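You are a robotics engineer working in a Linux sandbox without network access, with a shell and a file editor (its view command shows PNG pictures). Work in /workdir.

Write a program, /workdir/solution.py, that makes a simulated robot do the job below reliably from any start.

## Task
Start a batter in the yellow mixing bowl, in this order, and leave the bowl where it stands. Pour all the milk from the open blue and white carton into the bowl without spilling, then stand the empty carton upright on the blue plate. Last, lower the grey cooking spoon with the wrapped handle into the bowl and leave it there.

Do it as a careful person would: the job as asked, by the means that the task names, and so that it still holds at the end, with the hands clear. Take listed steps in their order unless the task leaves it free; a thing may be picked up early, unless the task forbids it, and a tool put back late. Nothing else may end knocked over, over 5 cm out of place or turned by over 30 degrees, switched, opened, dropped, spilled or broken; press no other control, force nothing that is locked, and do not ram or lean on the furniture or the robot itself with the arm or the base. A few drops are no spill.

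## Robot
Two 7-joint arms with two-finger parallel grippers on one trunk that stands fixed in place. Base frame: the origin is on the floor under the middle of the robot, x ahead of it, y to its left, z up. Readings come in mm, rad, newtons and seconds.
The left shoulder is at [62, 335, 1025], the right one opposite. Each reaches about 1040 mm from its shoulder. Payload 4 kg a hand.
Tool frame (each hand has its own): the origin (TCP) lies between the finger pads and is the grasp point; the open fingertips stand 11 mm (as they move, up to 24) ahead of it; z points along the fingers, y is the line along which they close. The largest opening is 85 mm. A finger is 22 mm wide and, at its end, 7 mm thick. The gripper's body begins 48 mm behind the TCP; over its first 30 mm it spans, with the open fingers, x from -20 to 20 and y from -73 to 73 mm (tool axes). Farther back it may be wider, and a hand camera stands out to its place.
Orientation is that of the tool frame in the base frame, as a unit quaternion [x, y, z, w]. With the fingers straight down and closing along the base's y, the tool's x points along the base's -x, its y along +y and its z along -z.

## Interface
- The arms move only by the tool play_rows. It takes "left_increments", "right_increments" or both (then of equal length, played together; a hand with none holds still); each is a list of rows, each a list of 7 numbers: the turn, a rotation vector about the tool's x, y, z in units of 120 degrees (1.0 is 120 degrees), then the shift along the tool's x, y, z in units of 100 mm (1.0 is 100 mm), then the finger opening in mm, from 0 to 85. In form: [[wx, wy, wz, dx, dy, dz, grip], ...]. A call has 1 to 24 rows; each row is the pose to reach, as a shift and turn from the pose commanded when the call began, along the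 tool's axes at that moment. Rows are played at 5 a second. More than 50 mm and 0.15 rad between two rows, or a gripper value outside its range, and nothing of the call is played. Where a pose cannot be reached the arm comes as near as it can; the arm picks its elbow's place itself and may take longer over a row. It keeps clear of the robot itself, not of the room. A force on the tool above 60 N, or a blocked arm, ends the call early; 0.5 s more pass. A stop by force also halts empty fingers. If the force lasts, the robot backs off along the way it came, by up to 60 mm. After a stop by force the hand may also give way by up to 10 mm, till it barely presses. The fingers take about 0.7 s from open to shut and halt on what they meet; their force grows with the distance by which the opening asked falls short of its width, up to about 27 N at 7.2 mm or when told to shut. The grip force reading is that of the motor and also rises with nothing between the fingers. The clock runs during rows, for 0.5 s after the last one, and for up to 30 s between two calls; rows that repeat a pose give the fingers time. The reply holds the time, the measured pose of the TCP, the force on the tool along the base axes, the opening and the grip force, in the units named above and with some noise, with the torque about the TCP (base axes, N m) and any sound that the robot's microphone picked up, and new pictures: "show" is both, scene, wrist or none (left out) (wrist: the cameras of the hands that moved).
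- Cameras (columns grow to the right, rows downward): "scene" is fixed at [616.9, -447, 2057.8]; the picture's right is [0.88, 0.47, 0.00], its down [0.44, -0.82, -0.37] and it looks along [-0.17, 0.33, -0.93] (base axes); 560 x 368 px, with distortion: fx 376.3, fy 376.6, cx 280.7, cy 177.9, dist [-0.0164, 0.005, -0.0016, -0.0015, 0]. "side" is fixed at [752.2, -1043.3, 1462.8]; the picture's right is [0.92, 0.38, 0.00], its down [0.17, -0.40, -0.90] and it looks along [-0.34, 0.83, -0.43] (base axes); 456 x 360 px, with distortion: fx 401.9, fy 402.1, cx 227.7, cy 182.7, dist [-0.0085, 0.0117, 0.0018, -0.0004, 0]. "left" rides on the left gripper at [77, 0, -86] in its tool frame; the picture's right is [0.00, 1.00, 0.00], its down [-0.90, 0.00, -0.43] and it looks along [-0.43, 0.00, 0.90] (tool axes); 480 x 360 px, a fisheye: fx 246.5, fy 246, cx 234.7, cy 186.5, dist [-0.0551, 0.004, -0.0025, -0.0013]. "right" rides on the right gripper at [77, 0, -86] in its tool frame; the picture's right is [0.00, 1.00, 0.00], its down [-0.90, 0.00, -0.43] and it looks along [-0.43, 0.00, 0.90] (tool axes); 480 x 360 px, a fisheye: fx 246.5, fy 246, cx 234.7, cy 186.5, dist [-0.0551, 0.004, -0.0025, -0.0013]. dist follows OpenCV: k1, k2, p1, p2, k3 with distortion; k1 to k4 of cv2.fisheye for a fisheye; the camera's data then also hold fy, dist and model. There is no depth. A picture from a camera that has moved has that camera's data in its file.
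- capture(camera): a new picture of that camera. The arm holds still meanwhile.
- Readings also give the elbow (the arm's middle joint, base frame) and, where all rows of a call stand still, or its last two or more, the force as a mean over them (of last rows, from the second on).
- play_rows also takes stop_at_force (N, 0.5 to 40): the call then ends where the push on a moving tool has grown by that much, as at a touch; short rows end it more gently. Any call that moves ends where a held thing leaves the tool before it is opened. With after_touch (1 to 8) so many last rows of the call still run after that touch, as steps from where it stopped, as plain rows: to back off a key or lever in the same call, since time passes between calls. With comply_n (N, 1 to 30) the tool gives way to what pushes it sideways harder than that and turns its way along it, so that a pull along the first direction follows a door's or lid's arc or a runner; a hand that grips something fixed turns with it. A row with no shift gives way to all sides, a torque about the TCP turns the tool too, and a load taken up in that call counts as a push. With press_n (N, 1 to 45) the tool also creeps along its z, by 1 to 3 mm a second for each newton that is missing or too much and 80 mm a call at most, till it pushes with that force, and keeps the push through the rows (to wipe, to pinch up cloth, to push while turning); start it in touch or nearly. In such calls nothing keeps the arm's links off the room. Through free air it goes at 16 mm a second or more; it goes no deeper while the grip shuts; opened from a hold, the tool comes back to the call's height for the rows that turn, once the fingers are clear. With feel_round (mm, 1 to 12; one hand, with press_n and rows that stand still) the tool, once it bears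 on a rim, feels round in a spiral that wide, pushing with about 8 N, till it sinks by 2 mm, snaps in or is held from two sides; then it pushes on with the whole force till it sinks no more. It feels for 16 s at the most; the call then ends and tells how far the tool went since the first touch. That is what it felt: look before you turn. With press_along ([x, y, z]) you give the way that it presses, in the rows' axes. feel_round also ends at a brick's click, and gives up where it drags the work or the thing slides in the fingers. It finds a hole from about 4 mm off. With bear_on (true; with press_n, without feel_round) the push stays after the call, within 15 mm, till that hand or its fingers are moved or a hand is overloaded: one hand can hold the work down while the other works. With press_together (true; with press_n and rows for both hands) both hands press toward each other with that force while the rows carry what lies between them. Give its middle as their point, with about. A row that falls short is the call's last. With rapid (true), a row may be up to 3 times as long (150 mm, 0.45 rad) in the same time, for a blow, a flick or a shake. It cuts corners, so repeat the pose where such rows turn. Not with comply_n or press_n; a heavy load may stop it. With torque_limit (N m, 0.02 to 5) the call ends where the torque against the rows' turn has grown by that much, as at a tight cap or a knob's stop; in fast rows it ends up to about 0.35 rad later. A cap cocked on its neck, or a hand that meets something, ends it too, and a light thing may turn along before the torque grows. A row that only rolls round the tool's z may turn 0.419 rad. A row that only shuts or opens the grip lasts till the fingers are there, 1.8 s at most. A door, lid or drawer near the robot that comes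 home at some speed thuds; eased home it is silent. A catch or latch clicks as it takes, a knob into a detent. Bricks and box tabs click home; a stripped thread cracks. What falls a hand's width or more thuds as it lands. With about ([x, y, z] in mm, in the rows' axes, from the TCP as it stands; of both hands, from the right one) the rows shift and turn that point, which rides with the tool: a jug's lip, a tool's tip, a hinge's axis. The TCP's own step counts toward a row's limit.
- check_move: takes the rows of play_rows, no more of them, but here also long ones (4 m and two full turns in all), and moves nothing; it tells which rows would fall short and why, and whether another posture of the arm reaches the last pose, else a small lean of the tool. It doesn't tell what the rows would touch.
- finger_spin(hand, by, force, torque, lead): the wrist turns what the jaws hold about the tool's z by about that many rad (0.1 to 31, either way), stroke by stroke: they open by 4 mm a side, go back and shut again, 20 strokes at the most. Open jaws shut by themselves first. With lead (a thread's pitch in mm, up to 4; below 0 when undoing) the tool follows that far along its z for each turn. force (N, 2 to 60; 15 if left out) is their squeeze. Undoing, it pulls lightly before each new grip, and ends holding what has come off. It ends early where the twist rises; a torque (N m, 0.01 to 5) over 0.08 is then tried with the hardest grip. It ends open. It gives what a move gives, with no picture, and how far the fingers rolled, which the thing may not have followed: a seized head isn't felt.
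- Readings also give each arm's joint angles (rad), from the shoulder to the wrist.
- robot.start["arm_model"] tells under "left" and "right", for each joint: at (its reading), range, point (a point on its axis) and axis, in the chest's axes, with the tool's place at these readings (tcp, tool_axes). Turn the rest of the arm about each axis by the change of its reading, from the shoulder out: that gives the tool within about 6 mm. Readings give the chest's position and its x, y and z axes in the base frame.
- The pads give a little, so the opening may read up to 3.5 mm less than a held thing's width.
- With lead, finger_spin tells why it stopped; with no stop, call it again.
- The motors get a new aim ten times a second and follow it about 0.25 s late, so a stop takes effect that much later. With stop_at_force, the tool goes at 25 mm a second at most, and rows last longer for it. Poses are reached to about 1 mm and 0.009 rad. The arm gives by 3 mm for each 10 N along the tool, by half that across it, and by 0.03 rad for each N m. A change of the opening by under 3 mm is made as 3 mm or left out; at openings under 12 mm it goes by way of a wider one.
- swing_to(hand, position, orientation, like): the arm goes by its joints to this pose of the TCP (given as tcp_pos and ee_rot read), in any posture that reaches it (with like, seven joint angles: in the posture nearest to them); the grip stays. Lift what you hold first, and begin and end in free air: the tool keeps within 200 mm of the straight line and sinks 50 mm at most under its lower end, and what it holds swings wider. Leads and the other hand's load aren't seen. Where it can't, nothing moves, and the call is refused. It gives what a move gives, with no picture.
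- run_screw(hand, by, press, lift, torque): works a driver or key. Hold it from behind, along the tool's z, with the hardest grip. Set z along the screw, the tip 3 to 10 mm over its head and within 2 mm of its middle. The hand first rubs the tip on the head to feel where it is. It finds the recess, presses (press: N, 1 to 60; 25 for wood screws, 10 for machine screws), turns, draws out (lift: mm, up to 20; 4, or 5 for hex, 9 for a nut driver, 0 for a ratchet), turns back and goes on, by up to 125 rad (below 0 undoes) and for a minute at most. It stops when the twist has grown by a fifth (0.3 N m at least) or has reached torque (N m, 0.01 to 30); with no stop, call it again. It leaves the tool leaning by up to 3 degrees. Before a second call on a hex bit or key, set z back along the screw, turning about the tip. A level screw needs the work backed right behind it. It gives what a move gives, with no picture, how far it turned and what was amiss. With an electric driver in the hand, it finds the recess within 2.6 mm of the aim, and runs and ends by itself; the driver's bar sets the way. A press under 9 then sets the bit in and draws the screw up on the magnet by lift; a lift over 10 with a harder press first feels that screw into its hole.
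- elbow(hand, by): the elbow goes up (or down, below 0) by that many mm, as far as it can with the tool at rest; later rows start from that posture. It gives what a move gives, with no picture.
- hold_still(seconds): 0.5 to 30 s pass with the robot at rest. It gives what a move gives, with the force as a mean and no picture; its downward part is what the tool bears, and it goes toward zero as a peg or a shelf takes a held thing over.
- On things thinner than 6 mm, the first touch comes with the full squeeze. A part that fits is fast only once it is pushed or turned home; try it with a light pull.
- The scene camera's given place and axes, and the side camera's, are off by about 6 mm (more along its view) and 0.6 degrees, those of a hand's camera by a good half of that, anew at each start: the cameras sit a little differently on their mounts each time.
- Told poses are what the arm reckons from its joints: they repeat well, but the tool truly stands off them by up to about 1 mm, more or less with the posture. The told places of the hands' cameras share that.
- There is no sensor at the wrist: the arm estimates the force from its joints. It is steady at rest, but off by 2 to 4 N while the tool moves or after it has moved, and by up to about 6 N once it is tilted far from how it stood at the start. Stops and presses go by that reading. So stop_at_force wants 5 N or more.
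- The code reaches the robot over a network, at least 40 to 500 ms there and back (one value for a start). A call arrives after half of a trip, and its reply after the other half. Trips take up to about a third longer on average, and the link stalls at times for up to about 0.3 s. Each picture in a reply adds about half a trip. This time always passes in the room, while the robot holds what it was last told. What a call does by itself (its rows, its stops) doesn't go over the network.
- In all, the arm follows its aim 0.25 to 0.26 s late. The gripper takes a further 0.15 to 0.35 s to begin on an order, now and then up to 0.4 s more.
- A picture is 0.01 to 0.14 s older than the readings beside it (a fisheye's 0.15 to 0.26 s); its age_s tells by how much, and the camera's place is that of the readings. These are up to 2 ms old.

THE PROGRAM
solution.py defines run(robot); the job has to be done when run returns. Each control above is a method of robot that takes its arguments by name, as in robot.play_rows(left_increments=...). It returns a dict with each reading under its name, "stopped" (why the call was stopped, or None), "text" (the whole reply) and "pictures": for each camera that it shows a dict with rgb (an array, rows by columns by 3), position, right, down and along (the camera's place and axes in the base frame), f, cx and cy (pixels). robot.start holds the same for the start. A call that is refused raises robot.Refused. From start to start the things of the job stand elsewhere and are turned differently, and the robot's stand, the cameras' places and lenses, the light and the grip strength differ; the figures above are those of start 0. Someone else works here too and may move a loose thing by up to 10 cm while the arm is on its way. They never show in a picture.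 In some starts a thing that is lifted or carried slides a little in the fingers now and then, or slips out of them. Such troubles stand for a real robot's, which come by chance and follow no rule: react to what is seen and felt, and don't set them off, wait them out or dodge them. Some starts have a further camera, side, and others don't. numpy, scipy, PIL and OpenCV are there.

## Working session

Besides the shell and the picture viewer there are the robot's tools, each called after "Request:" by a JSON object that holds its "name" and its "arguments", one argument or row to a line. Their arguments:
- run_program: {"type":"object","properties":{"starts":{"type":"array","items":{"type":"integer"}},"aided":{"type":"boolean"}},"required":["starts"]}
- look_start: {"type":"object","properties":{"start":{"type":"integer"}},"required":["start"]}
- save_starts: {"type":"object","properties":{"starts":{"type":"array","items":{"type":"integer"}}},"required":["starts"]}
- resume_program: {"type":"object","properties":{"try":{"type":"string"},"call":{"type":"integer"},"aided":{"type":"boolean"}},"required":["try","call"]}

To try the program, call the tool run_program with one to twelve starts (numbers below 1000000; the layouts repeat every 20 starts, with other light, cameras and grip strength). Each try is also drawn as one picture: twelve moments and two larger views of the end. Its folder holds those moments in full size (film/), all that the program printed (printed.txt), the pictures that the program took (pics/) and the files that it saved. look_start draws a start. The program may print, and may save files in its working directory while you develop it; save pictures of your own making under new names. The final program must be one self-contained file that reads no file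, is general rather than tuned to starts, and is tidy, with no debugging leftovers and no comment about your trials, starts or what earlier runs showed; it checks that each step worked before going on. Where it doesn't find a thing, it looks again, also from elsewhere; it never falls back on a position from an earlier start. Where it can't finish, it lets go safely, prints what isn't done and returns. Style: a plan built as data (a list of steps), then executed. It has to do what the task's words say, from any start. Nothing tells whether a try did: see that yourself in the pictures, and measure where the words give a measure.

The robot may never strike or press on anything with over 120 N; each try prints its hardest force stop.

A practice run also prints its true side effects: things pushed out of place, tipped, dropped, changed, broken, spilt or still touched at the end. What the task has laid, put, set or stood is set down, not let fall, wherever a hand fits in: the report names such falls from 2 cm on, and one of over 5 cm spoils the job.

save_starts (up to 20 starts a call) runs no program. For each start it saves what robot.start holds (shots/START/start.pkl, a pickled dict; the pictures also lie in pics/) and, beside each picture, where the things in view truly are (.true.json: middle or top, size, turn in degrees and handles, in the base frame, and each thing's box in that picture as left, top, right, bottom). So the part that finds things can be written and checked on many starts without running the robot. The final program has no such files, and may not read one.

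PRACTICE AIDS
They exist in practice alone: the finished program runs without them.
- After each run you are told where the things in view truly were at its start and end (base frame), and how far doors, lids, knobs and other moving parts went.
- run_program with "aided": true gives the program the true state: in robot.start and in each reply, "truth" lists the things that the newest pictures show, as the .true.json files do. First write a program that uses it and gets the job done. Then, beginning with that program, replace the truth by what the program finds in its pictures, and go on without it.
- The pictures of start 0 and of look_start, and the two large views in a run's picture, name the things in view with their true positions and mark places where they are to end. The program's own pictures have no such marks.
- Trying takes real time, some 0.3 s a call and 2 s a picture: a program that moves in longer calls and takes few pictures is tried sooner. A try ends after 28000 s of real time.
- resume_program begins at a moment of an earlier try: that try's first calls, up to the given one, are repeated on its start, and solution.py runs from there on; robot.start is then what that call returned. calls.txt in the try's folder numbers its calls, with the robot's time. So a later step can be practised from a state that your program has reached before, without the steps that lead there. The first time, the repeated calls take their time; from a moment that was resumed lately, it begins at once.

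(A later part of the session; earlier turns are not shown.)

View /workdir/pics/z.png

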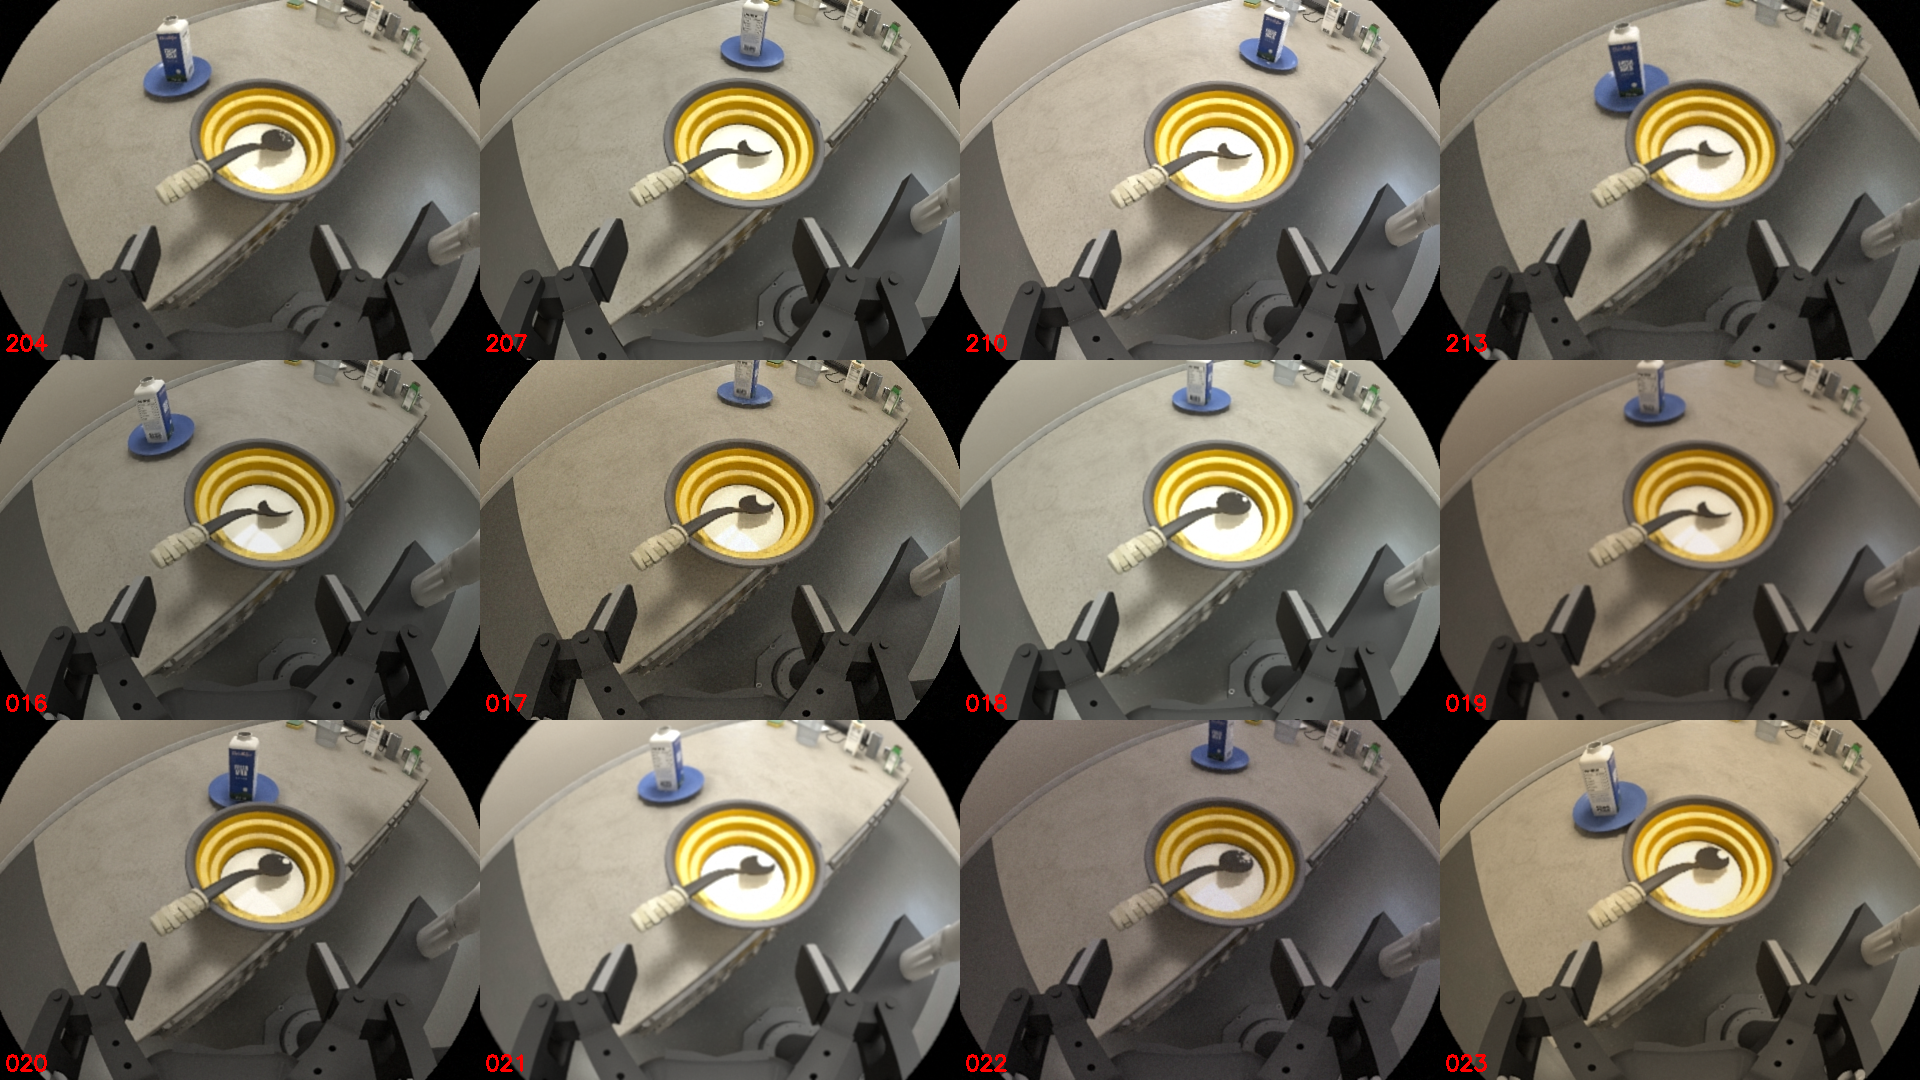

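View /workdir/runs/044_start73019/film.png

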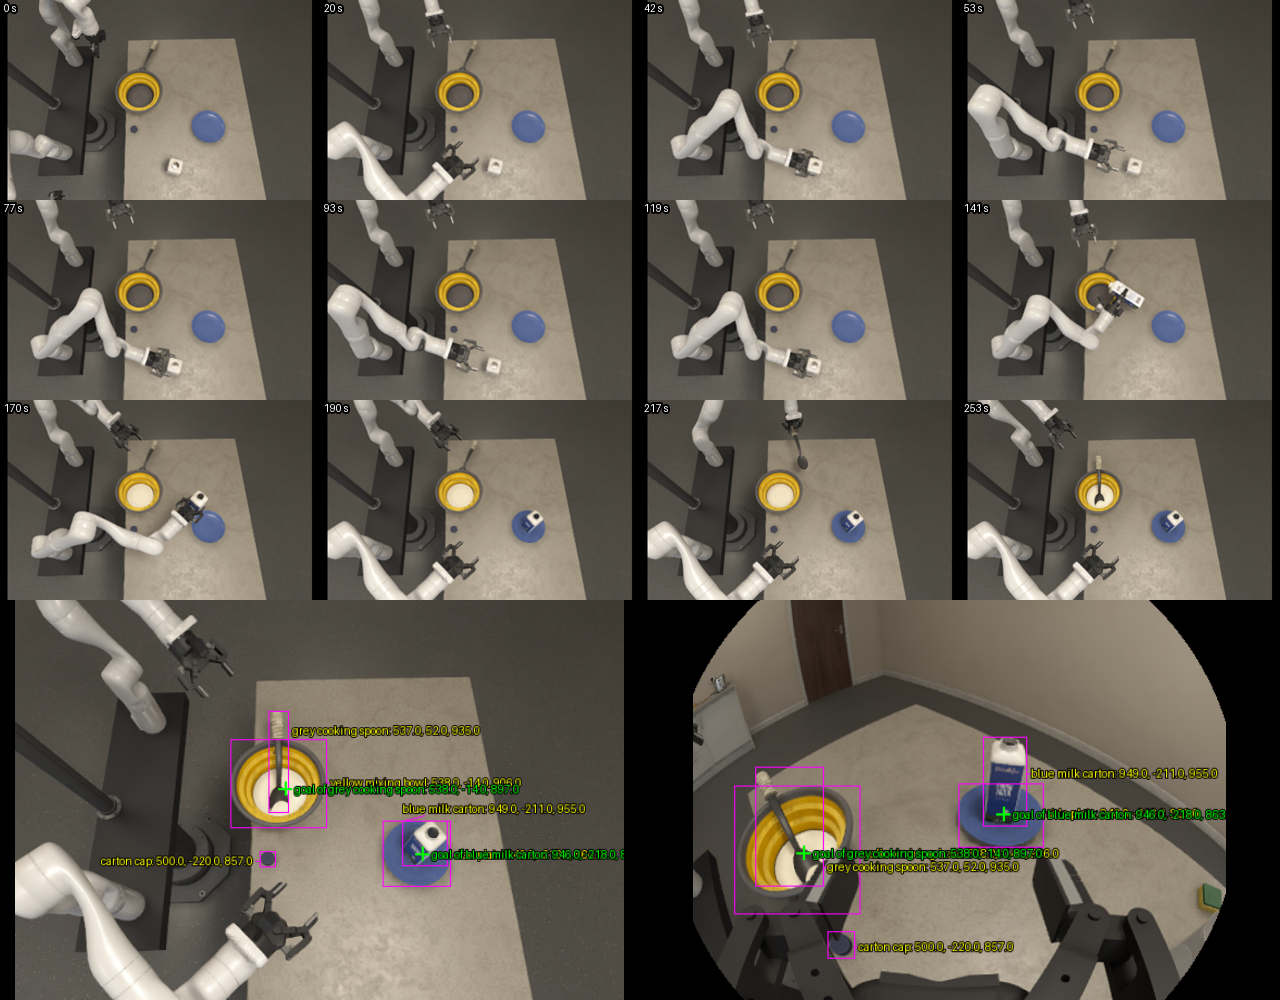

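```bash
cd /workdir && ls -d runs/04[234]_start* | wc -l && grep -H "Trying\|Not done" runs/04[234]_start*/printed.txt; grep -l "The milk and the spoon are in the bowl" runs/04[234]_start*/printed.txt | wc -l; grep -n "open(\|imread\|imwrite\|truth\|pickle" solution.py; md5sum solution.py
```

```text
36
runs/042_start220/printed.txt:Trying to take the carton: the carton slid in the fingers.
runs/043_start5010/printed.txt:Trying to take the carton: the carton slid in the fingers.
runs/043_start5013/printed.txt:Trying to take the spoon: the spoon slid in the fingers.
runs/043_start5015/printed.txt:Trying to lower the spoon into the bowl: the spoon does not lie still.
runs/044_start481207/printed.txt:Trying to take the spoon: the spoon slid in the fingers.
runs/044_start481207/printed.txt:Trying to take the spoon: the spoon slid in the fingers.
runs/044_start481213/printed.txt:Trying to take the carton: the carton slid in the fingers.
runs/044_start481213/printed.txt:Trying to take the spoon: the spoon slid in the fingers.
runs/044_start73019/printed.txt:Trying to take the carton: the carton slid in the fingers.
runs/044_start73019/printed.txt:Trying to take the carton: the carton slid in the fingers.
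36
838692ab46e0341d3983b79a5e47d4a5  solution.py
```

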